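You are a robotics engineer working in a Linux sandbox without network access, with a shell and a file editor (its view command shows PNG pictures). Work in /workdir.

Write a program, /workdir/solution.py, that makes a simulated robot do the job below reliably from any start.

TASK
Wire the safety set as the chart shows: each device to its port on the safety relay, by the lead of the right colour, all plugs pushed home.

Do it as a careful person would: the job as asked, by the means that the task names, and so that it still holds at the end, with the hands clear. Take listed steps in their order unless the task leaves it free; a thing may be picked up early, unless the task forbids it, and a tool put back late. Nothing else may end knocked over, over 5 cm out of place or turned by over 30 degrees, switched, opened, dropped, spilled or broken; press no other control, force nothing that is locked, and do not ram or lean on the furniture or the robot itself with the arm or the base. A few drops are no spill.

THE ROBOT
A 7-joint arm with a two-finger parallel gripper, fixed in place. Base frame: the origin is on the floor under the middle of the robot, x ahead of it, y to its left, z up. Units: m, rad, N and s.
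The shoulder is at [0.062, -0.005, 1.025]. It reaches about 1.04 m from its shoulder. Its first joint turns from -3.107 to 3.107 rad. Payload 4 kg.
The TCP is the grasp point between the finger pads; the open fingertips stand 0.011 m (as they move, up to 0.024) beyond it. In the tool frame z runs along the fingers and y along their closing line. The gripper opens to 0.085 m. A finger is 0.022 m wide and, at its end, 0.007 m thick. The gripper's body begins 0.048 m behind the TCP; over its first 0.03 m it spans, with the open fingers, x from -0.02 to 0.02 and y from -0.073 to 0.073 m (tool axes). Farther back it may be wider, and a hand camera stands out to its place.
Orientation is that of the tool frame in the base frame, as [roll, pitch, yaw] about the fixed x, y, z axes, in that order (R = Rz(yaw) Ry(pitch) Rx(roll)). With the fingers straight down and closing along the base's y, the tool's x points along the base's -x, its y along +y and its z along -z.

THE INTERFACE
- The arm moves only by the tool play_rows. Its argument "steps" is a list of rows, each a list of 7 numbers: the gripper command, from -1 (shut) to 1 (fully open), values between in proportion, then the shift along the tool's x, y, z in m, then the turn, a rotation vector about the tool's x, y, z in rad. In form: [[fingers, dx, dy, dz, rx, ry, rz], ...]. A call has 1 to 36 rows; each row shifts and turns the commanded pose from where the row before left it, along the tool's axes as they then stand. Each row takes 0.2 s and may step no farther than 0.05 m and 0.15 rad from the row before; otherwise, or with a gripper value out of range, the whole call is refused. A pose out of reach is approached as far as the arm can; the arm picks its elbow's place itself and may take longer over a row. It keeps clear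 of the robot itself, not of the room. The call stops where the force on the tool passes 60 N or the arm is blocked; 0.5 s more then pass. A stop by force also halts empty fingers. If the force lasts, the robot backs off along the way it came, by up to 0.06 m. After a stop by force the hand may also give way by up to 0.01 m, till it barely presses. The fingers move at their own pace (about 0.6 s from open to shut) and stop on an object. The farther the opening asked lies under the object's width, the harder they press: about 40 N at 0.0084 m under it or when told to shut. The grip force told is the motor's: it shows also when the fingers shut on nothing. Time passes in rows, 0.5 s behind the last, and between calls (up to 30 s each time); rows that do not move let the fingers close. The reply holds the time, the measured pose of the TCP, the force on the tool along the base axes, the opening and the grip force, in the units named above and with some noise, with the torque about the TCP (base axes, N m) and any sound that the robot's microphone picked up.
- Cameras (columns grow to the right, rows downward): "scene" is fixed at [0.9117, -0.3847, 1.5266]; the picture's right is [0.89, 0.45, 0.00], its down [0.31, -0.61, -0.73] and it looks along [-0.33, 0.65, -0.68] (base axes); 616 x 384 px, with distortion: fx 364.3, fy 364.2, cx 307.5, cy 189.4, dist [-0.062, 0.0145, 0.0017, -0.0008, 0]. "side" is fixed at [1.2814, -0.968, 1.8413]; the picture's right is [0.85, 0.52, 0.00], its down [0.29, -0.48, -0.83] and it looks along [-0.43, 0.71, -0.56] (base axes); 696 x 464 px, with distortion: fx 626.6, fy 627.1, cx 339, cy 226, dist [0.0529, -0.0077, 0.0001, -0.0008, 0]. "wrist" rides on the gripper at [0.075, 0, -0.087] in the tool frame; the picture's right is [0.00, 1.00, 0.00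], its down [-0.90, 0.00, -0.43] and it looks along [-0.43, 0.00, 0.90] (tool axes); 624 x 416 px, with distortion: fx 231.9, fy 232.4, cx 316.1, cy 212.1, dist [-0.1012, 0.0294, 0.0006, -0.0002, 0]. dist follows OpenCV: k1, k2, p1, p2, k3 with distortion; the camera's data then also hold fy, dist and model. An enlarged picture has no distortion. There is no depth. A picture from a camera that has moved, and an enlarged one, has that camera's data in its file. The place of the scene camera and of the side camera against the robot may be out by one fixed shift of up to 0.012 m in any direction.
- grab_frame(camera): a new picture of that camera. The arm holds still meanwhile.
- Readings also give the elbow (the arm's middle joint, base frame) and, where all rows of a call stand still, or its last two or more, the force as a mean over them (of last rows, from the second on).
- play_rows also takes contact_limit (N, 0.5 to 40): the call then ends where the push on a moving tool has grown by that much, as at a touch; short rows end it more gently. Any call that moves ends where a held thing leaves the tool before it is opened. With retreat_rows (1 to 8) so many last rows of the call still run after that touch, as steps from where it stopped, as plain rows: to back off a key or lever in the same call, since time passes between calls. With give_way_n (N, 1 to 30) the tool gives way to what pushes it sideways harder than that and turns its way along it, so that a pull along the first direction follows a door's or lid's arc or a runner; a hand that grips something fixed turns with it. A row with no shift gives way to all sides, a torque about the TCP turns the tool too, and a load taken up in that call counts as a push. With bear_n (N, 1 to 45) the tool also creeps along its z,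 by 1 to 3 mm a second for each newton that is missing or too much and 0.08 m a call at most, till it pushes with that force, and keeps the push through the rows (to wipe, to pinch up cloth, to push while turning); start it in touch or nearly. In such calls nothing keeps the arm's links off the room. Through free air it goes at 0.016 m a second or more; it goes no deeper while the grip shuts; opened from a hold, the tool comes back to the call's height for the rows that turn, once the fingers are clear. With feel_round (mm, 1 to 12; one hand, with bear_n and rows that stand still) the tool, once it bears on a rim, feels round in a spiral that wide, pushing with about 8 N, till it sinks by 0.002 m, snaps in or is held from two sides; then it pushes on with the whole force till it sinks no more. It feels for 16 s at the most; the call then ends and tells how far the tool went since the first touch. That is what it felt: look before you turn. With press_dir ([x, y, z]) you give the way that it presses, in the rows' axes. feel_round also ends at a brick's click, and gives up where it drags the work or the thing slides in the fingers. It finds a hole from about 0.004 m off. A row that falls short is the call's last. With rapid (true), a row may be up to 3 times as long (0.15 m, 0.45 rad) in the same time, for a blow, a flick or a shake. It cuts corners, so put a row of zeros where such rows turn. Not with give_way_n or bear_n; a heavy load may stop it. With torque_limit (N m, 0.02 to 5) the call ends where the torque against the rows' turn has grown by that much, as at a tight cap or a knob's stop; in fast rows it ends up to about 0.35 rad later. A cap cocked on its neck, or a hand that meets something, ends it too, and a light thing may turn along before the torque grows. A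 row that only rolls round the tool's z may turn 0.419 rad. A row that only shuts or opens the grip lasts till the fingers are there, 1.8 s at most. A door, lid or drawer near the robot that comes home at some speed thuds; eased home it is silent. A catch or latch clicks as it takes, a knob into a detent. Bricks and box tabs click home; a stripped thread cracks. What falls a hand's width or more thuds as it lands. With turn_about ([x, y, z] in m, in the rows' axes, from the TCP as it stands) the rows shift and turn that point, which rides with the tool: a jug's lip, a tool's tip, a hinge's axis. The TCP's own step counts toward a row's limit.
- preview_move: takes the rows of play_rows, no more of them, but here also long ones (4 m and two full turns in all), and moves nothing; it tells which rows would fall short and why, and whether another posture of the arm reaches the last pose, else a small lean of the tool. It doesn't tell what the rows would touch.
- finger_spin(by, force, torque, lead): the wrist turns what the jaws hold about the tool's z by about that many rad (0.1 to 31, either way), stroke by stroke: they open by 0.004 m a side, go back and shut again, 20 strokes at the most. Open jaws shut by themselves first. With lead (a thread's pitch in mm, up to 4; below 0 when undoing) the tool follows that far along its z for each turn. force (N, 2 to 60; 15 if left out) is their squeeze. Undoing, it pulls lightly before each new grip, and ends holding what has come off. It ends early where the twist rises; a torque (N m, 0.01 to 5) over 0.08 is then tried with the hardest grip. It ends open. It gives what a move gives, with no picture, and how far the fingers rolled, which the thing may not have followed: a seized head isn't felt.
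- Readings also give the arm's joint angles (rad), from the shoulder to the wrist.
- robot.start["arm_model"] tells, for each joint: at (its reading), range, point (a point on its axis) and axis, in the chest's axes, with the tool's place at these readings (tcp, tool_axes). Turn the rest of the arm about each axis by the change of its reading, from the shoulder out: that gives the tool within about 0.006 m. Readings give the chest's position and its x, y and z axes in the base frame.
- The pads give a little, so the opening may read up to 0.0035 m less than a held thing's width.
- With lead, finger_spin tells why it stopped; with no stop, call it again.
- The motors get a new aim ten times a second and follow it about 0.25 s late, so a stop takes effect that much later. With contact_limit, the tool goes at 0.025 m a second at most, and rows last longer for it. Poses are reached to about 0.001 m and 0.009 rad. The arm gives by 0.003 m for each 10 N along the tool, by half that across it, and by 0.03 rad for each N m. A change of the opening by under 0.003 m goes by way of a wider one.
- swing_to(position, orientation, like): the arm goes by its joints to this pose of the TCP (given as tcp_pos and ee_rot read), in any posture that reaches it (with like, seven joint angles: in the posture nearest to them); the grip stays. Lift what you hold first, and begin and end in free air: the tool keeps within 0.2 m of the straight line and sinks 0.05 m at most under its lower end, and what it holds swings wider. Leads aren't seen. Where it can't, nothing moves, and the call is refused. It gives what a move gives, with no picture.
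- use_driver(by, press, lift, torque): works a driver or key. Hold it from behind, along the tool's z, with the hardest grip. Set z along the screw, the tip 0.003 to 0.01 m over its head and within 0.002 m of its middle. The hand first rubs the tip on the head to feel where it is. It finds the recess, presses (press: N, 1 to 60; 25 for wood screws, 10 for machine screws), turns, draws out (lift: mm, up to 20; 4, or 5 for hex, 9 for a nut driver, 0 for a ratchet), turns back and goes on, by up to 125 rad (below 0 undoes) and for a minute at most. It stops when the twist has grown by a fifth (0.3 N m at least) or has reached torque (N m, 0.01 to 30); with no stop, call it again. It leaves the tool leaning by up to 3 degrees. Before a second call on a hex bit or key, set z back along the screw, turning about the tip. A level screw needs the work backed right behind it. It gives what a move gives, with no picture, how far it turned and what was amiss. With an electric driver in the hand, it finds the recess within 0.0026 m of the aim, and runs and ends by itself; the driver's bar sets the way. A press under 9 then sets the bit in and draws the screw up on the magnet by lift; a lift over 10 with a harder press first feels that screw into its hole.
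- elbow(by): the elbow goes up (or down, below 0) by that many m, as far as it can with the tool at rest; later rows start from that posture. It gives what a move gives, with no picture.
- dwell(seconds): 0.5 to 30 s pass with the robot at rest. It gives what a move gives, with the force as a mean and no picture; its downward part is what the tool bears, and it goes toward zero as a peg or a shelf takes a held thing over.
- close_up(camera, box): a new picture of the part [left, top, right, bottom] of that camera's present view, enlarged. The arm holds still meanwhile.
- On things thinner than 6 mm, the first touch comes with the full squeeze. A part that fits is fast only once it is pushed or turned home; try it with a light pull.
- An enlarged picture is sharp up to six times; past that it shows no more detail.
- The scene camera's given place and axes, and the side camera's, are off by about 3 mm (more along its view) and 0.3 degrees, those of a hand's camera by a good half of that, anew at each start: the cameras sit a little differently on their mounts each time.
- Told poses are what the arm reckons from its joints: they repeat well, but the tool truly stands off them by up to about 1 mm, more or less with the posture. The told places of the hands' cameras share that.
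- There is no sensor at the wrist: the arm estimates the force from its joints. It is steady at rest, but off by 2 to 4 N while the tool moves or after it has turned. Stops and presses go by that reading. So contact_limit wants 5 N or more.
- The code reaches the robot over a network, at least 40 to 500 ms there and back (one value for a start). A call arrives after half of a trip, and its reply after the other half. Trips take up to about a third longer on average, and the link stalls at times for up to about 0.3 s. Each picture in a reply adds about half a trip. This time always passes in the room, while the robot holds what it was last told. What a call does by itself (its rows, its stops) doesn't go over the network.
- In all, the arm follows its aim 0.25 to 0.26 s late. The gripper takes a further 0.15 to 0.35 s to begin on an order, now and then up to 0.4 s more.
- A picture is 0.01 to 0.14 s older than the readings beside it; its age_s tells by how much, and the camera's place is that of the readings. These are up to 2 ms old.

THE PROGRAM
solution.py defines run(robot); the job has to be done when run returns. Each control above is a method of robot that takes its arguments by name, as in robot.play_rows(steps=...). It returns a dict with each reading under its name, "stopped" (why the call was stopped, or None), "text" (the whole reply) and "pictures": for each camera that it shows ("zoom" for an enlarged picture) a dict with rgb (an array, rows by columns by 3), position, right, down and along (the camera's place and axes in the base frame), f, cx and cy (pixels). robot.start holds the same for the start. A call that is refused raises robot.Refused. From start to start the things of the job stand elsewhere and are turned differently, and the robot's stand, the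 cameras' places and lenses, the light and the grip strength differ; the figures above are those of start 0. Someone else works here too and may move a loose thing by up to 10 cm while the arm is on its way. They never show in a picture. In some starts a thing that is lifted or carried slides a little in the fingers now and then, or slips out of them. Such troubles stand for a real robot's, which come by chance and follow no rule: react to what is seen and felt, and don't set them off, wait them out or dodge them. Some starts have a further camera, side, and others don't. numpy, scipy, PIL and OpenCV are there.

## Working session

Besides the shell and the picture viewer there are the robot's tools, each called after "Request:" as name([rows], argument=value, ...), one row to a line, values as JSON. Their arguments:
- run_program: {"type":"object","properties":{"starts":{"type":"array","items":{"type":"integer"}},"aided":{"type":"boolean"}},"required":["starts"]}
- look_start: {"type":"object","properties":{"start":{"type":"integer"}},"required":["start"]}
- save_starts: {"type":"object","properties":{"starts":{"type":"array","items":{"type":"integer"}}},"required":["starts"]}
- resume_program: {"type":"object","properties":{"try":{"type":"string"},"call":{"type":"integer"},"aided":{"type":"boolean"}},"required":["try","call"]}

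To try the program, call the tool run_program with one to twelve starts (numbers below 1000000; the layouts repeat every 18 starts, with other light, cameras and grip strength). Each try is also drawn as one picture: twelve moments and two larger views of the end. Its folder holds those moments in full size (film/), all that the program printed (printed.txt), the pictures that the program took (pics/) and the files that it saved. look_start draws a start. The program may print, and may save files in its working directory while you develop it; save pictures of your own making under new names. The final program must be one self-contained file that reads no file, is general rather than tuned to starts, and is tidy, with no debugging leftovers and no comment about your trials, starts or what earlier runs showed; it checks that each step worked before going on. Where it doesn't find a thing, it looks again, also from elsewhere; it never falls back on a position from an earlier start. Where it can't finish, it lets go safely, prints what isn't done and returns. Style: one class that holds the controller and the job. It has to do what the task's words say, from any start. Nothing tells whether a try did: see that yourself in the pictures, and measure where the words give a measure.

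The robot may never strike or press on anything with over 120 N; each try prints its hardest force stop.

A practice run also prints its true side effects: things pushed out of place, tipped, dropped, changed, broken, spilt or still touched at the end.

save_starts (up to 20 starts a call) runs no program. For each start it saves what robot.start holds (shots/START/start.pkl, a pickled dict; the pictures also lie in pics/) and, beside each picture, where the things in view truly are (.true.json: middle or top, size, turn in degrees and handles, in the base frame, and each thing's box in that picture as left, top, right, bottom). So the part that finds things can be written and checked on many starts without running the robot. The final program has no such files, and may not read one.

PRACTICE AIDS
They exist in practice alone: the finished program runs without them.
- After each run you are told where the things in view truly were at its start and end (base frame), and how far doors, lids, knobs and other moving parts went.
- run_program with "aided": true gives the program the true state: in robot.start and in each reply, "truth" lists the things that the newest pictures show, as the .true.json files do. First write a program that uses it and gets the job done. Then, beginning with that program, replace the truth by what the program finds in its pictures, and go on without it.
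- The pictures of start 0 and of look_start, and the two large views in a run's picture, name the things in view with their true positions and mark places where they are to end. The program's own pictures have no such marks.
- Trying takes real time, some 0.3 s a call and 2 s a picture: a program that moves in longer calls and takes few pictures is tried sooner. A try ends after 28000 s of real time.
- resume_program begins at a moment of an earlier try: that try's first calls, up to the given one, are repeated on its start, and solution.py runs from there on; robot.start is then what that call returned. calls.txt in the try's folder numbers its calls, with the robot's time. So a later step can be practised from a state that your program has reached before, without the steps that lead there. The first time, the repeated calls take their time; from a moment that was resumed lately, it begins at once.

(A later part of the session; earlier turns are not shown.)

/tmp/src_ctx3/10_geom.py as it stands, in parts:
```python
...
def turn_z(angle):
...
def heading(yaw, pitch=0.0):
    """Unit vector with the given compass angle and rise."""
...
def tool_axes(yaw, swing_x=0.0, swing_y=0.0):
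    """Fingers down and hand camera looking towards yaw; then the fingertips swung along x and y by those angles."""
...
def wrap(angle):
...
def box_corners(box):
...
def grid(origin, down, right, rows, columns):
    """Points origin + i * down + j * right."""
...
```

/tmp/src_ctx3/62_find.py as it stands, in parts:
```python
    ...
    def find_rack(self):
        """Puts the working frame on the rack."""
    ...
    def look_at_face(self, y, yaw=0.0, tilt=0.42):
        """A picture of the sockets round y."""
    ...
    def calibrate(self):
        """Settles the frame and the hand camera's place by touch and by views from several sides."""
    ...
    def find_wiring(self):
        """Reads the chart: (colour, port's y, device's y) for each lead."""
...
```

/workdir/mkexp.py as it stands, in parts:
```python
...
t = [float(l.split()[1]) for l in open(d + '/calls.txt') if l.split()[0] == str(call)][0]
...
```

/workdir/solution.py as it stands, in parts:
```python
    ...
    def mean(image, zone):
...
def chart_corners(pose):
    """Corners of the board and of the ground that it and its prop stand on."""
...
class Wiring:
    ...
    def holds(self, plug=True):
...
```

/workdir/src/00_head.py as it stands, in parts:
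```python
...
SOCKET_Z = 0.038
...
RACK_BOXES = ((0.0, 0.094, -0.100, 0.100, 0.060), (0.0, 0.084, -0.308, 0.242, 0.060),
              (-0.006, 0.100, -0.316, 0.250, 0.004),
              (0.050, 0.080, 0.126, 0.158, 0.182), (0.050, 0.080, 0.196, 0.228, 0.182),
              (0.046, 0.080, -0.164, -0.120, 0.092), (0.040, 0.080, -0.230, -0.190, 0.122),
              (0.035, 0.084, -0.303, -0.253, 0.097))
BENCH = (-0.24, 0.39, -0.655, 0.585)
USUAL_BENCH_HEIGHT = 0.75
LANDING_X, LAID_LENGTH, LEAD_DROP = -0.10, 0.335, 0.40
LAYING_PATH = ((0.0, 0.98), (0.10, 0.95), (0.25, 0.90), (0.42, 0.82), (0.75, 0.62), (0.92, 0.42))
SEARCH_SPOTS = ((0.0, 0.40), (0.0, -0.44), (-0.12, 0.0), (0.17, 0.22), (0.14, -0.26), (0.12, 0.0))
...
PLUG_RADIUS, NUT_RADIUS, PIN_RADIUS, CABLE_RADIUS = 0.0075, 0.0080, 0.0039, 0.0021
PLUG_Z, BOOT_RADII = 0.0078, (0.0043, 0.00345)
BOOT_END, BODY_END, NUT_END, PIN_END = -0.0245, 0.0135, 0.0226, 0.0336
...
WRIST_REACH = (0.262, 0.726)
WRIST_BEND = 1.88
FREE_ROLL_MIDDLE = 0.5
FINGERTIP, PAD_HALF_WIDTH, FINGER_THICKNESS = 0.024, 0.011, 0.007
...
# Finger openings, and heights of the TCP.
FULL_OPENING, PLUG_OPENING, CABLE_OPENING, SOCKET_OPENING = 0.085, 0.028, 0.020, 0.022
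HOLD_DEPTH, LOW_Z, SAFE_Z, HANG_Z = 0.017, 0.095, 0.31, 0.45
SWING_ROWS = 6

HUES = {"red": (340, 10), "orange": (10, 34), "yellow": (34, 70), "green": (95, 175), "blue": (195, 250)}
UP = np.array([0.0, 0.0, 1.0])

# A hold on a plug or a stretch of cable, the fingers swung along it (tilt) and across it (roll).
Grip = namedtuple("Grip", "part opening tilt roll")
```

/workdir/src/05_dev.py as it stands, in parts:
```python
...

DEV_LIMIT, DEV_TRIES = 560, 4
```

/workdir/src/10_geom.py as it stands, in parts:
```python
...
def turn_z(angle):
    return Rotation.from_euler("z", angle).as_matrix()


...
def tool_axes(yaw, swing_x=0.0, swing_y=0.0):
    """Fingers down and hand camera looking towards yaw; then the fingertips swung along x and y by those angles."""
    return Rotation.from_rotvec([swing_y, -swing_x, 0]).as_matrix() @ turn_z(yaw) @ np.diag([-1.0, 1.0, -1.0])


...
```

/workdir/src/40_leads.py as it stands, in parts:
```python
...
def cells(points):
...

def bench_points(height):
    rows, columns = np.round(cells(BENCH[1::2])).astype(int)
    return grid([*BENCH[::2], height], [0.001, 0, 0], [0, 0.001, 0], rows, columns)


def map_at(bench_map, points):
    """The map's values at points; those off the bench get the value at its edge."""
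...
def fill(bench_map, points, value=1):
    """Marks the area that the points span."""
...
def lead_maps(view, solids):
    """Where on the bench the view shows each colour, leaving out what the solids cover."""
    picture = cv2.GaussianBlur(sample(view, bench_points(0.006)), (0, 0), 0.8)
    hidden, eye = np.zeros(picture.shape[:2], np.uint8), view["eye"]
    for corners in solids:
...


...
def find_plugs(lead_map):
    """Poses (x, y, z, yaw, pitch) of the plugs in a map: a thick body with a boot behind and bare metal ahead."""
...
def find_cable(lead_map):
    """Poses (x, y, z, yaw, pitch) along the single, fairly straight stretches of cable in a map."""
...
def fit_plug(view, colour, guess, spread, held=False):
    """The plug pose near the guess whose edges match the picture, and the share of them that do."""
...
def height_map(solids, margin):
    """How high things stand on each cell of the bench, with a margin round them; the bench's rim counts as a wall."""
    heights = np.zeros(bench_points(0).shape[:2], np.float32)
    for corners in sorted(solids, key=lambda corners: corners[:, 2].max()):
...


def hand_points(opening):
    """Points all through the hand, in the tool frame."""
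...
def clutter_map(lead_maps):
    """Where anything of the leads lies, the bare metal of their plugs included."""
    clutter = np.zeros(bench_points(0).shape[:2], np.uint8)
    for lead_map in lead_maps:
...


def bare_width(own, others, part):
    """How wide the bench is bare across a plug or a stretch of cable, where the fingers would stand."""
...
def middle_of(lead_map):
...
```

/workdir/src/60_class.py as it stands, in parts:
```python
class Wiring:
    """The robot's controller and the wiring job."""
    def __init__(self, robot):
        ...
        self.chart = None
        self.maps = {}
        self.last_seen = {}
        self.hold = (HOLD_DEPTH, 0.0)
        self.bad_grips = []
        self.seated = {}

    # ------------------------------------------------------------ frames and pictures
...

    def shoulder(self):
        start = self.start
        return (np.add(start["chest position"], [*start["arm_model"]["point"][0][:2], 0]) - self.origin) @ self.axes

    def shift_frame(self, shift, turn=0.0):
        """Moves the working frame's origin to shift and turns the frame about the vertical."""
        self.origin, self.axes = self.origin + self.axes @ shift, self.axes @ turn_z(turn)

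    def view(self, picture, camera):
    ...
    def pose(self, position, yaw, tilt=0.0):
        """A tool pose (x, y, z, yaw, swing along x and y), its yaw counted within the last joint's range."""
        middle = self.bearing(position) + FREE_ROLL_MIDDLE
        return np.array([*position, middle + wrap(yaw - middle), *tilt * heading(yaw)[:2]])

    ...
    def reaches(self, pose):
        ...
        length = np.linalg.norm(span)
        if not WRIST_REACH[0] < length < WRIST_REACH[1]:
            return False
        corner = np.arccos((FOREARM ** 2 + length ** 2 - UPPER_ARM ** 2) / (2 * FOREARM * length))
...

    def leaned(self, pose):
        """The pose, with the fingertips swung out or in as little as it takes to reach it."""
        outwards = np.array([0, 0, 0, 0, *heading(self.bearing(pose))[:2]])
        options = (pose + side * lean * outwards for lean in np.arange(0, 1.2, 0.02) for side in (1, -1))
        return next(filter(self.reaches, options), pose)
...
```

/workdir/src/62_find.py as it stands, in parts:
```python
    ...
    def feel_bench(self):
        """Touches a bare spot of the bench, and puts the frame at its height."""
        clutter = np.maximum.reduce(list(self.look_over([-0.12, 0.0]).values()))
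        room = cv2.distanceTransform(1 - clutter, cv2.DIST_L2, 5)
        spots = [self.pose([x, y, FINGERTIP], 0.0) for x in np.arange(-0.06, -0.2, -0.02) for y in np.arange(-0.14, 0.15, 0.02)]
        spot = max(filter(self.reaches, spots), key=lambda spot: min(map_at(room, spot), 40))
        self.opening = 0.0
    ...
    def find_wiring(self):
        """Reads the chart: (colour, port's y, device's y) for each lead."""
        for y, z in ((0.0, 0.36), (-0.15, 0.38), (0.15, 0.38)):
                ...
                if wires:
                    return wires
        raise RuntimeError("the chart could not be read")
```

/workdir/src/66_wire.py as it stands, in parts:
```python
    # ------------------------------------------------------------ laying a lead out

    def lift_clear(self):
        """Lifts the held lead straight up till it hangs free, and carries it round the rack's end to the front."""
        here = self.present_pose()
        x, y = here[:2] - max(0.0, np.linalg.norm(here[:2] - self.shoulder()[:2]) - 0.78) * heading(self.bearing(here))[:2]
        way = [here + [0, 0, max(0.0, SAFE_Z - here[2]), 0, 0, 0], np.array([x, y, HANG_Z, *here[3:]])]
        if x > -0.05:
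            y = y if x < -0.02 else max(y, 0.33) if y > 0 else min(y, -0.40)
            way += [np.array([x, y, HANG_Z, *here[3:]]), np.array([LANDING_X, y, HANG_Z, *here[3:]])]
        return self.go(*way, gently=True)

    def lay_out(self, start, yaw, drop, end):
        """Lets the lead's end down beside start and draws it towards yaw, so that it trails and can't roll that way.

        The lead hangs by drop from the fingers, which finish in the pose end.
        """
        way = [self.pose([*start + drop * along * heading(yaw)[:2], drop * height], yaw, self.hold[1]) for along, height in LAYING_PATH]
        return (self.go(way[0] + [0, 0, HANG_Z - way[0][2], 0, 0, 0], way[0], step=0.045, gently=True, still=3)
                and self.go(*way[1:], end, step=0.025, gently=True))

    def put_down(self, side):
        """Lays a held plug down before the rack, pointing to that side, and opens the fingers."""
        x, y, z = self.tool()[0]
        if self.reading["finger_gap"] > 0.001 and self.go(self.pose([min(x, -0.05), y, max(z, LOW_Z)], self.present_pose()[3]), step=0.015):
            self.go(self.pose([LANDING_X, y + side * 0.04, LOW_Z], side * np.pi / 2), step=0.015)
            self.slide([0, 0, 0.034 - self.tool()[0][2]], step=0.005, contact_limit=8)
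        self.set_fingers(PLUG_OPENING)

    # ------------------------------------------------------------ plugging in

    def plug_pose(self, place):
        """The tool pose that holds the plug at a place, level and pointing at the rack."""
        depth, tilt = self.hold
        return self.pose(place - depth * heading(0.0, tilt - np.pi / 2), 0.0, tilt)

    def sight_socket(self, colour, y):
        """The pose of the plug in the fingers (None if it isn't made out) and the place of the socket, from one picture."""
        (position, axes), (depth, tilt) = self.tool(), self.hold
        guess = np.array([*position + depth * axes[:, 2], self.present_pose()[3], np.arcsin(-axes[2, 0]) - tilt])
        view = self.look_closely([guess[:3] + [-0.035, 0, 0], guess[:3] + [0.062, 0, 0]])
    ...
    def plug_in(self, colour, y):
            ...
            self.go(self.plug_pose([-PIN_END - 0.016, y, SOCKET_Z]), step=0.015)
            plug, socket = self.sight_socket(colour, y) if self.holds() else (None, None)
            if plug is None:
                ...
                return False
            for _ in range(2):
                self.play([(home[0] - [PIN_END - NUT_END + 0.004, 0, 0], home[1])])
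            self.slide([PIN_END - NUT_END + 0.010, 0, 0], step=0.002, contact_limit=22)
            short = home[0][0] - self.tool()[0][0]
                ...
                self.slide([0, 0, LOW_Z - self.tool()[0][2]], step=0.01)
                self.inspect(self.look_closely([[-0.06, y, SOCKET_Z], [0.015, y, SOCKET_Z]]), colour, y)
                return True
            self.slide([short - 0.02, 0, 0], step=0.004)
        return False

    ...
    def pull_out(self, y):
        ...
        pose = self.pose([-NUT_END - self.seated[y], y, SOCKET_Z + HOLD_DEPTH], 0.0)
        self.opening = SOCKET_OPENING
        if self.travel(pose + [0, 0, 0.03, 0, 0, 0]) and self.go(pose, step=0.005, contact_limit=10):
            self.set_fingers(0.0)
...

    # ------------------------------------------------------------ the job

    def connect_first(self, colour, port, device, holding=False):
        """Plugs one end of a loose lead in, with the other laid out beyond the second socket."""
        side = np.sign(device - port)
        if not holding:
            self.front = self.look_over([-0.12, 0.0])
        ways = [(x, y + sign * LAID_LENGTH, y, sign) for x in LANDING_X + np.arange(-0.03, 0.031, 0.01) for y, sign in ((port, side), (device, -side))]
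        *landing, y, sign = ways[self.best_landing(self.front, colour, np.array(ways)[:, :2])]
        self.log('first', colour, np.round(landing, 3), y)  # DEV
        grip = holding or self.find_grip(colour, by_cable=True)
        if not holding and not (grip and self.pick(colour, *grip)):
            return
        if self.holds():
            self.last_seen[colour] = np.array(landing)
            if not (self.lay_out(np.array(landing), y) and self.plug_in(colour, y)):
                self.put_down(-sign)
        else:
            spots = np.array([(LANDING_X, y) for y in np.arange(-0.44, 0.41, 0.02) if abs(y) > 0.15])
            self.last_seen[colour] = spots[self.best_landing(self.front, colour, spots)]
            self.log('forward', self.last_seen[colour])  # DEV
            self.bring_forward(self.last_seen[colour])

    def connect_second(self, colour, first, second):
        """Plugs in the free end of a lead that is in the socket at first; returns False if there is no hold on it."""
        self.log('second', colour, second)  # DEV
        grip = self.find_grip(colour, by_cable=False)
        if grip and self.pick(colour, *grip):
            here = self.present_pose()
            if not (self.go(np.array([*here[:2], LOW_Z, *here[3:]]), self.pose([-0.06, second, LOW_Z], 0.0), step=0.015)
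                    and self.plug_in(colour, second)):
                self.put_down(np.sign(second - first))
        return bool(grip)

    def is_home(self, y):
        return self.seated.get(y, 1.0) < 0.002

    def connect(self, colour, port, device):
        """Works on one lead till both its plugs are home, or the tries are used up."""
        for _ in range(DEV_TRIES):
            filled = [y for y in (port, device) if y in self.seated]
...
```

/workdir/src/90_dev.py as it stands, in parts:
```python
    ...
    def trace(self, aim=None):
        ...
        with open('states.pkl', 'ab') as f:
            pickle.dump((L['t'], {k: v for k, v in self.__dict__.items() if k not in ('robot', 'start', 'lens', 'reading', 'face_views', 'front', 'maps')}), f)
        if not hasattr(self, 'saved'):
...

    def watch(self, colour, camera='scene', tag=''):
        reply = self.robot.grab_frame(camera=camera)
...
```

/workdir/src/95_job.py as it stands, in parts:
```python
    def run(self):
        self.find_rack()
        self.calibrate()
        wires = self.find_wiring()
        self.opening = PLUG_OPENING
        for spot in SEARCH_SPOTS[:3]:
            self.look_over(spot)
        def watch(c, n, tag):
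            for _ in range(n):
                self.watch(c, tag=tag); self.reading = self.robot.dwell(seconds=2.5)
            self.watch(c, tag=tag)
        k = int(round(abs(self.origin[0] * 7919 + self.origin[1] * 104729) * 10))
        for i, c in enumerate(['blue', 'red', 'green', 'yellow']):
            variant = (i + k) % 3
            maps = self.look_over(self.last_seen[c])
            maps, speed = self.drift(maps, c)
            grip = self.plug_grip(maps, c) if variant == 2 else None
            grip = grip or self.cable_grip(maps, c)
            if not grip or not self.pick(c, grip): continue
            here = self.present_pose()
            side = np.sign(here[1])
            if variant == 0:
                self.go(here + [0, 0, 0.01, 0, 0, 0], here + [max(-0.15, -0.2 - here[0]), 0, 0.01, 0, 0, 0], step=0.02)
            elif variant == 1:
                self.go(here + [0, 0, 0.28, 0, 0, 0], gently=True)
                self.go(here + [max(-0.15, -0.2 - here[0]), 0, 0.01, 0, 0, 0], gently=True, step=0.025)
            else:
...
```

```bash
cd /workdir && cp -r src /tmp/src_ctx4 && python3 - <<'E'
import re
def sub(path, old, new, n=1):
    s=open(path).read(); assert s.count(old)>=1, (path, old); open(path,'w').write(s.replace(old,new) if n==0 else s.replace(old,new,n))
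h='src/00_head.py'
sub(h,'LANDING_X, LAID_LENGTH, LEAD_DROP = -0.10, 0.335, 0.40','LANDING_X, LAID_LENGTH, LEAD_DROP, ARCH_DEPTH = -0.10, 0.32, 0.40, 0.16')
sub(h,'FREE_ROLL_MIDDLE = 0.5','ROLL_MIDDLE, ROLL_RANGE = 0.45, 2.6')
sub(h,'SWING_ROWS = 6\n','SWING_ROWS = 6\n\n# Seconds from a look over the bench, and from a close look, till the fingers have shut.\nREACH_TIME, GRIP_TIME = 9.0, 4.5\nMOST_STEPS = 40\n')
sub(h,'''# A hold on a plug or a stretch of cable, the fingers swung along it (tilt) and across it (roll).
Grip = namedtuple("Grip", "part opening tilt roll")
''','''# A grip on a plug or a stretch of cable, with the fingers swung along it (tilt) and across it (roll).
# The nearest plug lies ahead of it by tail. Once taken, it holds the part at a depth beyond the TCP.
Grip = namedtuple("Grip", "part opening tilt roll tail")
Hold = namedtuple("Hold", "depth tilt tail")
''')
g='src/10_geom.py'
sub(g,'''    return Rotation.from_euler("z", angle).as_matrix()
''','''    return cv2.Rodrigues(angle * UP)[0]
''')
sub(g,'Rotation.from_rotvec([swing_y, -swing_x, 0]).as_matrix() @ turn_z(yaw)','cv2.Rodrigues(np.array([swing_y, -swing_x, 0.0]))[0] @ turn_z(yaw)')
l='src/40_leads.py'
s=open(l).read()
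s+='''

def moved(lead_map, shift):
    return ndimage.shift(lead_map, 1000 * shift, order=0) if np.any(shift) else lead_map


def shift_between(before, after):
    """The small shift (x, y) that best lays one map over another."""
    overlap = cv2.matchTemplate(np.pad(after, 35), before, cv2.TM_CCORR)
    return (np.array(np.unravel_index(overlap.argmax(), overlap.shape)) - 35) / 1000


def nearness_map(lead_maps):
    """For each cell of the bench, 1 on any of the leads, falling to 0 at 5 cm from them."""
    bare = 1 - np.maximum.reduce([blank_map(), *lead_maps])
    return np.clip(1 - cv2.distanceTransform(bare, cv2.DIST_L2, 5) / 50, 0, 1)
'''
s=s.replace("clutter = np.zeros(bench_points(0).shape[:2], np.uint8)","clutter = blank_map()").replace("heights = np.zeros(bench_points(0).shape[:2], np.float32)","heights = blank_map().astype(np.float32)")
s=s.replace('''def bench_points(height):
    rows, columns = np.round(cells(BENCH[1::2])).astype(int)
    return grid([*BENCH[::2], height], [0.001, 0, 0], [0, 0.001, 0], rows, columns)
''','''def blank_map():
    return np.zeros(np.round(cells(BENCH[1::2])).astype(int), np.uint8)


def bench_points(height):
    return grid([*BENCH[::2], height], [0.001, 0, 0], [0, 0.001, 0], *blank_map().shape)
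''').replace("hidden, eye = np.zeros(picture.shape[:2], np.uint8), view","hidden, eye = blank_map(), view")
open(l,'w').write(s)
c='src/60_class.py'
sub(c,'''        self.maps = {}
        self.last_seen = {}
        self.hold = (HOLD_DEPTH, 0.0)
        self.bad_grips = []
        self.seated = {}
''','''        self.sockets = {}
        self.seated = {}
        self.maps, self.in_sight, self.speeds = {}, {}, {}
        self.hold = Hold(HOLD_DEPTH, 0.0, 0.0)
        self.last_pick = np.zeros(2)
        self.bad_grips = []
        self.landings, self.setbacks = Counter(), Counter()
''')
sub(c,'middle = self.bearing(position) + FREE_ROLL_MIDDLE','middle = self.bearing(position) + ROLL_MIDDLE')
sub(c,'''        if not WRIST_REACH[0] < length < WRIST_REACH[1]:
''','''        if not WRIST_REACH[0] < length < WRIST_REACH[1] or abs(pose[3] - self.bearing(pose) - ROLL_MIDDLE) > ROLL_RANGE + 0.01:
''')
sub(c,'''        """The pose, with the fingertips swung out or in as little as it takes to reach it."""
        outwards = np.array([0, 0, 0, 0, *heading(self.bearing(pose))[:2]])
''','''        """The pose, with the hand turned and the fingertips swung out or in as little as it takes to reach it."""
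        bearing, pose = self.bearing(pose), pose.copy()
        pose[3] = np.clip(pose[3], bearing + ROLL_MIDDLE - ROLL_RANGE, bearing + ROLL_MIDDLE + ROLL_RANGE)
        outwards = np.array([0, 0, 0, 0, *heading(bearing)[:2]])
''')
sub(c,'''    def shoulder(self):
        start = self.start
        return (np.add(start["chest position"], [*start["arm_model"]["point"][0][:2], 0]) - self.origin) @ self.axes
''','''    def shoulder(self):
        start = self.start
        return (np.add(start["chest position"], [*start["arm_model"]["point"][0][:2], 0]) - self.origin) @ self.axes

    def distance(self, place):
        """How far out from the shoulder a place is."""
        return np.linalg.norm(np.asarray(place)[:2] - self.shoulder()[:2])
''')
f='src/62_find.py'
sub(f,'''        clutter = np.maximum.reduce(list(self.look_over([-0.12, 0.0]).values()))
        room = cv2.distanceTransform(1 - clutter, cv2.DIST_L2, 5)
''','''        self.look_over([-0.12, 0.0])
        nearness = nearness_map(self.in_sight.values())
''')
sub(f,'spot = max(filter(self.reaches, spots), key=lambda spot: min(map_at(room, spot), 40))','spot = min(filter(self.reaches, spots), key=lambda spot: max(map_at(nearness, spot), 0.2))')
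sub(f,'"""Reads the chart: (colour, port\'s y, device\'s y) for each lead."""','"""Reads the chart: for each colour, the y of its port and of its device."""')
sub(f,'                    return wires\n','                    return {colour: (port, device) for colour, port, device in wires}\n')
E
cat > src/64_grip.py <<'E'
    # ------------------------------------------------------------ keeping track of the leads

    def solids(self):
        """The corners of everything that stands on the bench."""
        plugs = [(BOOT_END - NUT_END, 0, y - NUT_RADIUS, y + NUT_RADIUS, SOCKET_Z + NUT_RADIUS) for y in self.seated]
        return [box_corners(box) for box in (*RACK_BOXES, *plugs)] + ([] if self.chart is None else [chart_corners(self.chart)])

    def filled(self, colour):
        return [y for y in self.sockets[colour] if y in self.seated]

    def is_home(self, y):
        return self.seated.get(y, 1.0) < 0.002

    def place(self, colour):
        """Where a lead was last seen or put."""
        return middle_of(self.maps[colour]) if colour in self.maps else np.array(SEARCH_SPOTS[0])

    def note(self, colour, corners):
        """Notes the area in which a lead should now be lying."""
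        self.maps[colour] = blank_map()
        fill(self.maps[colour], np.clip(np.asarray(corners)[:, :2], BENCH[::2], np.subtract(BENCH[1::2], 0.001)))

    def nearness(self, colour):
        return nearness_map(self.maps[other] for other in self.maps if other != colour)

    def look_over(self, spot):
        """Surveys the leads from above a spot of the bench, or from as near to it as the arm reaches."""
        yaw, foot = self.bearing(spot), np.array([*spot[:2], SAFE_Z])
        for back in np.arange(0.0, 0.6, 0.02):
            tilt = max(0.0, np.arctan2(back, 0.38) - 0.2)
            pose = self.pose(foot - (back - 0.075 * np.cos(tilt) - 0.087 * np.sin(tilt)) * heading(yaw), yaw, tilt)
            if self.reaches(pose):
                break
        self.travel(pose)
        return self.survey()

    def survey(self):
        """Maps the leads from where the hand is; keeps the maps of those that are or were close by, and returns them."""
        view = self.look()
        self.in_sight, self.speeds = lead_maps(view, self.solids()), {}
        close = {colour: lead_map for colour, lead_map in self.in_sight.items() if lead_map.sum() > 400 and (
            colour not in self.maps or np.linalg.norm([middle_of(lead_map), self.place(colour)] - view["eye"][:2], axis=1).min() < 0.33)}
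        self.maps.update(close)
        return close

    def watch(self, spot):
        """Surveys twice from above a spot, to tell which of the loose leads are sliding and how fast."""
        before, then = self.look_over(spot), self.reading["t"]
        self.reading = self.robot.dwell(seconds=0.5)
        after = self.survey()
        for colour in after:
            if colour in before and colour in self.sockets and not self.filled(colour):
                shift = shift_between(before[colour], after[colour])
                if np.linalg.norm(shift) > 0.0025:
                    self.speeds[colour] = shift / (self.reading["t"] - then)
        self.log('watch', self.dumps, self.reading["t"], np.round(spot, 2), list(after), self.speeds or '')  # DEV
        return list(after)

    def sliding_lead(self):
        """Checks on the loose leads, first where the hand last took hold; returns one that is sliding away, if any."""
        unchecked = [colour for colour in self.sockets if not self.filled(colour)]
        while unchecked:
            spot = min(map(self.place, unchecked), key=lambda place: np.linalg.norm(place - self.last_pick))
            unchecked = [colour for colour in unchecked if np.linalg.norm(self.place(colour) - spot) > 0.25]
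            self.watch(spot)
            if self.speeds:
                return max(self.speeds, key=lambda colour: self.distance(self.place(colour) + 30 * self.speeds[colour]))
        return None

    def find_lead(self, colour):
        """Brings a lead into sight, from a new side after each setback; returns whether it was found."""
        aside = min(self.setbacks[colour], 2) * 0.04 * heading(2.4 * self.setbacks[colour])[:2]
        if colour in self.speeds or colour in self.watch(self.place(colour) + aside):
            return True
        self.maps.pop(colour, None)
        return any(colour in self.look_over(spot) for spot in SEARCH_SPOTS) and colour in self.watch(self.place(colour))

    # ------------------------------------------------------------ gripping a lead

    def grip_pose(self, grip):
        """The tool pose that takes the grip's part with the fingertips just above the bench."""
        part = grip.part
        pose = self.pose(part[:3], part[3], grip.tilt) + [0, 0, 0, 0, *grip.roll * heading(part[3] + np.pi / 2)[:2]]
        axes = tool_axes(*pose[3:])
        overhang = np.abs(axes[2, :2]) @ [PAD_HALF_WIDTH, grip.opening / 2 + FINGER_THICKNESS]
        pose[:3] -= max(HOLD_DEPTH, FINGERTIP + (0.95 * part[2] - overhang) / axes[2, 2]) * axes[:, 2]
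        return pose

    def fits(self, grip, heights):
        """Whether the arm reaches the grip, with the hand clear of all that stands on the bench on its way down."""
        pose = self.grip_pose(grip)
        if not self.reaches(pose):
            return False
        hand, way = hand_points(grip.opening), np.linspace(pose, self.leaned(pose + [0, 0, SAFE_Z - pose[2], 0, 0, 0]), 9)[:5]
        return all(np.all(points[:, 2] > map_at(heights, points) - 0.002) for points in (at[:3] + hand @ tool_axes(*at[3:]).T for at in way))

    def best_grip(self, options, margins):
        """The cheapest of the (cost, grip) options that fits and hasn't failed twice; or None."""
        for margin in margins:
            heights = height_map(self.solids(), margin)
            for _, grip in sorted(options, key=lambda option: option[0]):
                if sum(np.linalg.norm(grip.part[:2] - bad) < 0.012 for bad in self.bad_grips) < 2 and self.fits(grip, heights):
                    return grip
        return None

    def plug_grip(self, own, others):
        """A grip that holds a plug ready for its socket: upright, roomy and near the robot if it can be."""
        options = []
        for plug in find_plugs(own):
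            width = bare_width(own, others, plug)
            opening = min(PLUG_OPENING, width - 2 * FINGER_THICKNESS - 0.002)
            cost = 0.2 * self.distance(plug) - 5 * min(width, 0.06)
            options += [(cost + tilt + 2 * abs(roll), Grip(plug, opening, tilt, roll, 0.0))
                        for tilt in (0.0, 0.1, 0.2, 0.3, 0.4) for roll in (0.0, 0.12, -0.12)
                        if opening > 0.020 and tilt + abs(roll) < 0.45]
        return self.best_grip(options, [0.007])

    def cable_grip(self, own, others):
        """A grip on the cable: upright, roomy and near a plug if it can be."""
        plugs, options = find_plugs(own), []
        for stretch in find_cable(own):
            width = bare_width(own, others, stretch)
            opening = min(CABLE_OPENING, width - 2 * FINGER_THICKNESS - 0.006)
            to_plug = min((plug[:2] - stretch[:2] for plug in plugs), key=np.linalg.norm, default=0.12 * heading(stretch[3])[:2])
            tail = np.copysign(min(np.linalg.norm(to_plug), 0.19), to_plug @ heading(stretch[3])[:2])
            options += [(abs(abs(tail) - 0.075) - 2 * min(width, 0.06) + 0.3 * abs(tilt) + 0.2 * abs(skew),
                         Grip(stretch + [0, 0, 0, turn + skew, 0], opening, tilt, 0.0, tail * np.cos(turn)))
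                        for tilt in (0.0, 0.15, -0.15, 0.3, -0.3, 0.45, -0.45, 0.6, -0.6, 0.8, -0.8, -1.0)
                        for turn in (0.0, np.pi) for skew in (0.0, 0.35, -0.35)
                        if opening > 0.014 + 0.01 * abs(skew) and abs(tail) > 0.045]
        return self.best_grip(options, [0.018, 0.007])

    def find_grip(self, colour):
        """A grip on a plug; or, on a loose lead that slides or offers no plug, one on its cable; or None."""
        if not self.find_lead(colour):
            return None
        own = moved(self.in_sight[colour], REACH_TIME * self.speeds.get(colour, 0))
        others = clutter_map(moved(self.in_sight[other], REACH_TIME * self.speeds.get(other, 0)) for other in HUES if other != colour)
        grip = None if colour in self.speeds else self.plug_grip(own, others)
        return grip if grip or self.filled(colour) else self.cable_grip(own, others)

    def sight_part(self, colour, grip):
        """Where the grip's part will be when the fingers shut, by a look from close by; or None."""
        part, slide = grip.part, GRIP_TIME * self.speeds.get(colour, np.zeros(2))
        view = self.look_closely(part[:3] - [*slide, 0] + (0.06 if grip.tail else 0.045) * np.array([heading(angle) for angle in range(6)]))
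        found = (find_cable if grip.tail else find_plugs)(moved(lead_maps(view, self.solids())[colour], slide))
        seen = min(found, key=lambda seen: np.linalg.norm(seen[:2] - part[:2]), default=None)
        if seen is None or np.linalg.norm(seen[:2] - part[:2]) > (0.025 if grip.tail else 0.012):
            self.log('  not there', self.dumps, seen)  # DEV
            return None
        if grip.tail:
            return np.array([*seen[:3], part[3] + np.clip(wrap(2 * (seen[3] - part[3])) / 2, -0.05, 0.05), 0.0])
        seen, fit = fit_plug(view, colour, seen, np.array([0.005, 0.005, 0.005, 0.1, 0.1]))
        self.log('  fit', self.dumps, seen, round(fit, 2))  # DEV
        if fit < 0.5 or abs(wrap(seen[3] - part[3])) > 0.4:
            return None
        return np.array([*(seen[:2] - 0.0005 * heading(seen[3])[:2]), max(seen[2] - 0.001, PLUG_Z), *seen[3:]])

    def pick(self, colour, grip):
        """Takes a planned grip; returns whether the fingers hold the lead."""
        self.log('pick', self.reading["t"], colour, grip.part[:4], *np.round(grip[1:], 3))  # DEV
        self.opening, self.last_pick = grip.opening, grip.part[:2]
        self.bad_grips.append(grip.part[:2])
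        seen = self.sight_part(colour, grip) if self.travel(self.grip_pose(grip) + [0, 0, 0.04, 0, 0, 0]) else None
        if seen is None:
            return False
        pose = self.grip_pose(grip._replace(part=seen))
        self.hold = Hold(np.linalg.norm(pose[:3] - seen[:3]), 0.0 if grip.tail else grip.tilt, grip.tail)
        if self.go(pose + [0, 0, 0.018, 0, 0, 0]) and self.go(pose, step=0.005, contact_limit=10):
            self.set_fingers(0.0)
            if self.holds_plug() or grip.tail and self.holds_any():
                self.bad_grips.pop()
                return True
        self.log('  missed')  # DEV
        self.set_fingers(grip.opening)
        self.slide([0, 0, 0.05])
        return False

    def holds_plug(self):
        return not self.hold.tail and 0.0125 < self.reading["finger_gap"] < 0.018

    def holds_any(self):
        return self.opening == 0.0 and 0.0012 < self.reading["finger_gap"] < 0.018

E
python3 - <<'E'
s=open('/workdir/src/66_wire.py').read()
i=s.index('    # ------------------------------------------------------------ plugging in'); j=s.index('    # ------------------------------------------------------------ the job')
mid=s[i:j]
mid=mid.replace("        depth, tilt = self.hold\n","        depth, tilt, _ = self.hold\n").replace("(depth, tilt) = self.tool()","(depth, tilt, _) = self.tool()").replace("self.holds()","self.holds_plug()")
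mid=mid.replace("""        self.opening = SOCKET_OPENING
        if self.travel""","""        self.opening, self.hold = SOCKET_OPENING, Hold(HOLD_DEPTH, 0.0, 0.0)
        self.log('pull out', self.reading["t"], y)  # DEV
        if self.travel""")
mid=mid.replace("""            for _ in range(2):
                self.play([(home[0] - [PIN_END - NUT_END + 0.004, 0, 0], home[1])])
""","""            if not all(self.play([(home[0] - [PIN_END - NUT_END + 0.004, 0, 0], home[1])]) for _ in range(2)):
                return False
""")
mid=mid.replace("""                self.inspect(self.look_closely([[-0.06, y, SOCKET_Z], [0.015, y, SOCKET_Z]]), colour, y)
""","""                self.inspect(self.look_closely([[-0.06, y, SOCKET_Z], [0.015, y, SOCKET_Z]]), colour, y)
                if not self.is_home(y):
                    self.inspect(self.look_at_face(y), colour, y)
""")
head='''    # ------------------------------------------------------------ laying a lead out

    def lift_clear(self):
        """Lifts the held lead straight up till it hangs free, and carries it round the rack's end to the front."""
        here = self.present_pose()
        x, y = here[:2] - max(0.0, self.distance(here) - 0.78) * heading(self.bearing(here))[:2]
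        way = [here + [0, 0, max(0.0, SAFE_Z - here[2]), 0, 0, 0], np.array([max(x, -0.14), y, HANG_Z, *here[3:]])]
        if x > -0.05:
            y = y if x < -0.02 else max(y, 0.33) if y > 0 else min(y, -0.40)
            way += [np.array([x, y, HANG_Z, *here[3:]]), np.array([LANDING_X, y, HANG_Z, *here[3:]])]
        return self.go(*way, gently=True) and self.holds_any()

    def lay_out(self, finish, yaw, end=None):
        """Lets the hanging lead's end down and draws it towards yaw up to the finish, so that it trails and lies still.

        The fingers then go on to the pose end, or down to the bench.
        """
        drop = LEAD_DROP - abs(self.hold.tail)
        foot = self.pose([*finish[:2], 0.0], yaw + np.pi * (self.hold.tail < 0), self.hold.tilt)
        way = [foot + [*drop * (along - 1) * heading(yaw)[:2], drop * height, 0, 0, 0] for along, height in LAYING_PATH]
        above = np.array([*way[0][:2], HANG_Z, *way[0][3:]])
        return (self.go(np.array([min(above[0], LANDING_X), *above[1:]]), above, way[0], step=0.045, gently=True, still=3)
                and self.go(*way[1:], foot + [0, 0, 0.05, 0, 0, 0] if end is None else end, step=0.025, gently=True))

    def let_go(self, colour):
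        """Opens the fingers, just above the bench if they hold something there, and rises."""
        here = self.present_pose()
        if not self.holds_any():
            self.log('  lost', self.reading["t"], here[:3])  # DEV
            self.note(colour, [here])
        elif here[2] < 0.06:
            self.slide([0, 0, 0.03 - here[2]], step=0.005, contact_limit=8)
        self.set_fingers(PLUG_OPENING)
        self.slide([0, 0, 0.05], step=0.02)

    def park(self, colour):
        """Lays the held lead down where there is room for it, drawn out and in easy reach."""
        if self.holds_any() and self.lift_clear():
            nearness, heights, options = self.nearness(colour), height_map(self.solids(), 0.05), []
            lengths = np.linspace(abs(self.hold.tail) - LEAD_DROP - 0.08, 0.08, 30)[:, None]
            for y in np.arange(-0.52, 0.47, 0.03):
                for yaw in np.linspace(0.5, 1.5, 9) * np.pi:
                    end = self.pose([LANDING_X, y, 0.05], yaw)
                    strip = end[:3] + lengths * heading(yaw)
                    if self.reaches(end) and not map_at(heights, strip).any() and BENCH[2] + 0.08 < strip[0, 1] < BENCH[3] - 0.08:
                        near = map_at(nearness, strip)
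                        options.append((near.max() + near.mean() + 0.3 * abs(y - self.tool()[0][1]) + self.distance(strip[0]), end, yaw, strip))
            _, end, yaw, strip = min(options, key=lambda option: option[0])
            self.log('park', self.reading["t"], colour, end[:2], round(yaw, 2), round(_, 2))  # DEV
            self.note(colour, strip[6:])
            self.lay_out(end, yaw)
        self.let_go(colour)

    def best_landing(self, colour):
        """The way to start on a lead that leaves its free plug the most room: (cost, x, socket's y, side)."""
        nearness, options = self.nearness(colour), []
        for first, second in (self.sockets[colour], self.sockets[colour][::-1]):
            side = np.sign(second - first)
            for x in LANDING_X + np.arange(-0.04, 0.011, 0.01):
                near = map_at(nearness, [[x, first + side * (LAID_LENGTH + beyond)] for beyond in np.arange(-0.03, 0.17, 0.01)])
                cost = 0.7 * near[:7].max() + 0.3 * near.max() + 3 * abs(x - LANDING_X) + 0.2 * self.landings[first]
                options.append((cost, x, first, side))
        return min(options)

'''
job='''    # ------------------------------------------------------------ the job

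    def connect_first(self, colour):
        """Lays the held lead out along the rack and plugs its held end in; parks it if that fails."""
        _, x, y, side = self.best_landing(colour)
        if self.holds_plug() and self.lift_clear():
            self.log('first', self.reading["t"], colour, round(x, 2), y, side, round(_, 2))  # DEV
            self.landings[y] += 1
            self.note(colour, [[-0.04, y], [x, y], [x, y + side * LAID_LENGTH]])
            if self.lay_out([x, y], -side * np.pi / 2, self.plug_pose([-0.06, y, 0.078])) and self.plug_in(colour, y):
                return
        self.park(colour)

    def connect_second(self, colour):
        """Plugs in the held end of a lead whose other end is in; lays it beside the rack if that fails."""
        first, second = sorted(self.sockets[colour], key=lambda y: y not in self.seated)
        self.log('second', self.reading["t"], colour, second)  # DEV
        x, y, _, *turn = self.present_pose()
        way = [np.array([at, y, LOW_Z, *turn]) for at in (x, min(x, -0.06))]
        if self.go(*way, self.plug_pose([-0.06, second, 0.078]), step=0.015) and self.plug_in(colour, second):
            self.note(colour, [[x, y] for x in (0.0, -ARCH_DEPTH) for y in (first, second)])
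            return
        if self.holds_any():
            side = np.sign(second - first)
            x, y, _, *turn = self.present_pose()
            end = self.pose([LANDING_X, first + side * (LAID_LENGTH - 0.02), LOW_Z], side * np.pi / 2, self.hold.tilt)
            self.go(np.array([min(x, -0.05), y, LOW_Z, *turn]), end, end - [0, 0, 0.045, 0, 0, 0], step=0.015)
        self.let_go(colour)

    def advance(self, colour):
        """Takes hold of a lead and tries to bring one more of its plugs home."""
        filled = self.filled(colour)
        loose = [y for y in filled if not self.is_home(y)]
        grip = None if loose else self.find_grip(colour)
        self.log('grip', self.reading["t"], colour, bool(grip))  # DEV
        if self.pick(colour, grip) if grip else filled and self.pull_out((loose + filled)[0]):
            (self.connect_second if self.filled(colour) else self.connect_first)(colour)
        self.speeds = {}

    def urge(self, colour):
        """How much there is to be said for going on with a lead now."""
        turns = -5 * (self.setbacks[colour] // 2)
        if self.filled(colour):
            return turns + 2
        # A lead that lies before the rack, or has no room to spare beyond the others' sockets, comes early.
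        port, device = self.sockets[colour]
        early = (abs(self.place(colour)[1]) < 0.18) - 10 * (abs(port + np.sign(device - port) * LAID_LENGTH) - 0.25)
        # Lifting a lead may set one that it touches sliding, and that had better be the nearer of the two.
        nearness = nearness_map([self.maps.get(colour, blank_map())])
        stirs = any(nearness[self.maps[other] > 0].max() > 0.5 and self.distance(self.place(other)) > self.distance(self.place(colour))
                    for other in self.sockets if other in self.maps and not self.filled(other))
        return turns + early - 0.5 * stirs - self.best_landing(colour)[0]

    def plugs_home(self, colour):
        return sum(map(self.is_home, self.sockets[colour]))

    def unfinished(self):
        return [colour for colour in self.sockets if self.plugs_home(colour) < 2]

    def inspect_all(self):
        self.travel(self.pose([-0.03, 0.0, 0.2], 0.0))
        self.opening = FULL_OPENING
        for middle in (0.177, 0.0, -0.21):
            view = self.look_at_face(middle)
            for colour, sockets in self.sockets.items():
                for y in sockets:
                    if abs(y - middle) < 0.08:
                        self.inspect(view, colour, y)

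    def wire_up(self):
        """Works on the leads till a last look shows every plug home."""
        self.opening = PLUG_OPENING
        for spot in SEARCH_SPOTS[:3]:
            self.look_over(spot)
        for _ in range(MOST_STEPS):
            self.truth()  # DEV
            colour = self.sliding_lead() or max(self.unfinished(), key=self.urge)
            self.log('STEP', self.reading["t"], colour, {c: round(self.urge(c), 2) for c in self.unfinished()} if 0 else '')  # DEV
            before = self.plugs_home(colour)
            self.advance(colour)
            self.setbacks[colour] += self.plugs_home(colour) <= before
            if not self.unfinished():
                self.inspect_all()
                if not self.unfinished():
                    return
'''
open('/workdir/src/66_wire.py','w').write(head+mid+job)
open('/workdir/src/95_job.py','w').write('''
    def run(self):
        try:
            self.find_rack()
            self.calibrate()
            self.sockets = self.find_wiring()
            self.wire_up()
        except (RuntimeError, self.robot.Refused) as error:
            print("Stopped:", error)
        except KeyboardInterrupt:  # DEV
            return print("dev limit", self.unfinished())  # DEV
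        self.set_fingers(PLUG_OPENING)
        self.slide([0, 0, max(0.0, SAFE_Z - self.tool()[0][2])])
        self.truth()  # DEV
        self.log('END', self.reading["t"], self.unfinished(), dict(self.setbacks))  # DEV
        if not self.sockets:
            print("Nothing is wired.")
        elif self.unfinished():
            print("Not wired:", ", ".join(self.unfinished()))
        else:
            print("All leads are wired and pushed home.")


def run(robot):
    Wiring(robot).run()
''')
d=open('/workdir/src/90_dev.py').read()
d=d[:d.index('    def watch(self')].replace("'front', 'maps')","'in_sight', 'maps')")
d+='''    def truth(self):
        if not self.start.get('truth'): return
        reply = self.robot.grab_frame(camera='scene')
        self.view(reply['pictures']['scene'], 'scene')
        T = reply.get('truth') or []
        T = T['things'] if isinstance(T, dict) else T
        self.log('T', self.dumps, self.reading['t'], *[t['name'][0] + '%.2f,%.2f' % tuple(((np.array(t['centre']) - self.origin) @ self.axes)[:2]) for t in T if t['name'].endswith(' plug')])
'''
open('/workdir/src/90_dev.py','w').write(d)
E
sed -i 's/FULL_OPENING, PLUG_OPENING, CABLE_OPENING, SOCKET_OPENING = 0.085, 0.028, 0.020, 0.022/FULL_OPENING, PLUG_OPENING, CABLE_OPENING, SOCKET_OPENING = 0.085, 0.028, 0.036, 0.022/' src/00_head.py
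sed -i 's/DEV_LIMIT, DEV_TRIES = 560, 4/DEV_LIMIT = 1300/' src/05_dev.py; ./build.sh && grep -n "last_seen\|self.holds(\|FREE_ROLL\|put_down" solution.py; cat t11.py | head -40; cat mkexp.py
```

```text
# offline check of the grip planner on the survey views
from dv import *
import time
class W(Wiring):
    def __init__(s,v,chart): s.sh=v['shoulder']; s.chart=chart; s.seated={}; s.bad_grips=[]
    def shoulder(s): return s.sh
for st in (3,8,12,14,15,17):
    w=W(lv((12,st),11),find_chart(lv((12,st),10))[0])
    for k,cols in ((11,('red','blue')),(12,('orange',)),(13,('yellow','green'))):
        maps=lead_maps(lv((12,st),k),w.solids())
        for c in cols:
            t=time.time();g=w.plug_grip(maps,c);t1=time.time()-t
            h=w.cable_grip(maps,c)
            f=lambda g: g and (np.round(g.part[[0,1,3]],2).tolist(),round(g.opening,3),g.tilt,g.roll)
            print(st,c,f(g),'| cable',f(h),round(t1,1),round(time.time()-t-t1,1))
# python3 mkexp.py RUN START CALL exp.py : builds solution.py that resumes at that call with the saved state
import sys, pickle, base64, subprocess, os, re, numpy as np, zlib
subprocess.run('./build.sh')
run, start, call, exp = int(sys.argv[1]), int(sys.argv[2]), int(sys.argv[3]), sys.argv[4]
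d = 'runs/%03d_start%d' % (run, start)
t = [float(l.split()[1]) for l in open(d + '/calls.txt') if l.split()[0] == str(call)][0]
if os.path.exists(d + '/states.pkl'):
    f = open(d + '/states.pkl', 'rb'); S = []
    try:
        while True: S.append(pickle.load(f))
    except EOFError: pass
    state = min(S, key=lambda s: abs(s[0] - t))[1]
    st = pickle.load(open(d + '/start.pkl', 'rb'))
else:
    st = pickle.load(open(f'shots/{start}/start.pkl', 'rb'))
    v = pickle.load(open(d + '/v020.pkl', 'rb')); L = open(d + '/log.txt').read()
    nums = lambda s: np.array(s.split(), float)
    state = dict(origin=v['origin'], axes=v['frame'], mount_error=nums(re.findall(r'mount \[([^]]*)\]', L)[-1]) / 1000,
                 chart=nums(re.findall(r'chart \[[^]]*\] \S+ \[([^]]*)\]', L)[-1]), opening=0.0)
state['dumps'] = 0
st = {k: v for k, v in st.items() if k != 'truth'}
blob = base64.b64encode(zlib.compress(pickle.dumps((st, state)))).decode()
s = open('solution.py').read()
s += f'''

def run(robot):
    import pickle, base64, zlib
    st, state = pickle.loads(zlib.decompress(base64.b64decode("{blob}")))
    class R: start = st
    w = Wiring(R)
    w.robot, w.reading = robot, robot.start
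    w.__dict__.update(state)
    try: experiment(w)
    except KeyboardInterrupt: print('dev limit')

''' + open(exp).read()
open('solution.py', 'w').write(s)
print('resume at', t)
```

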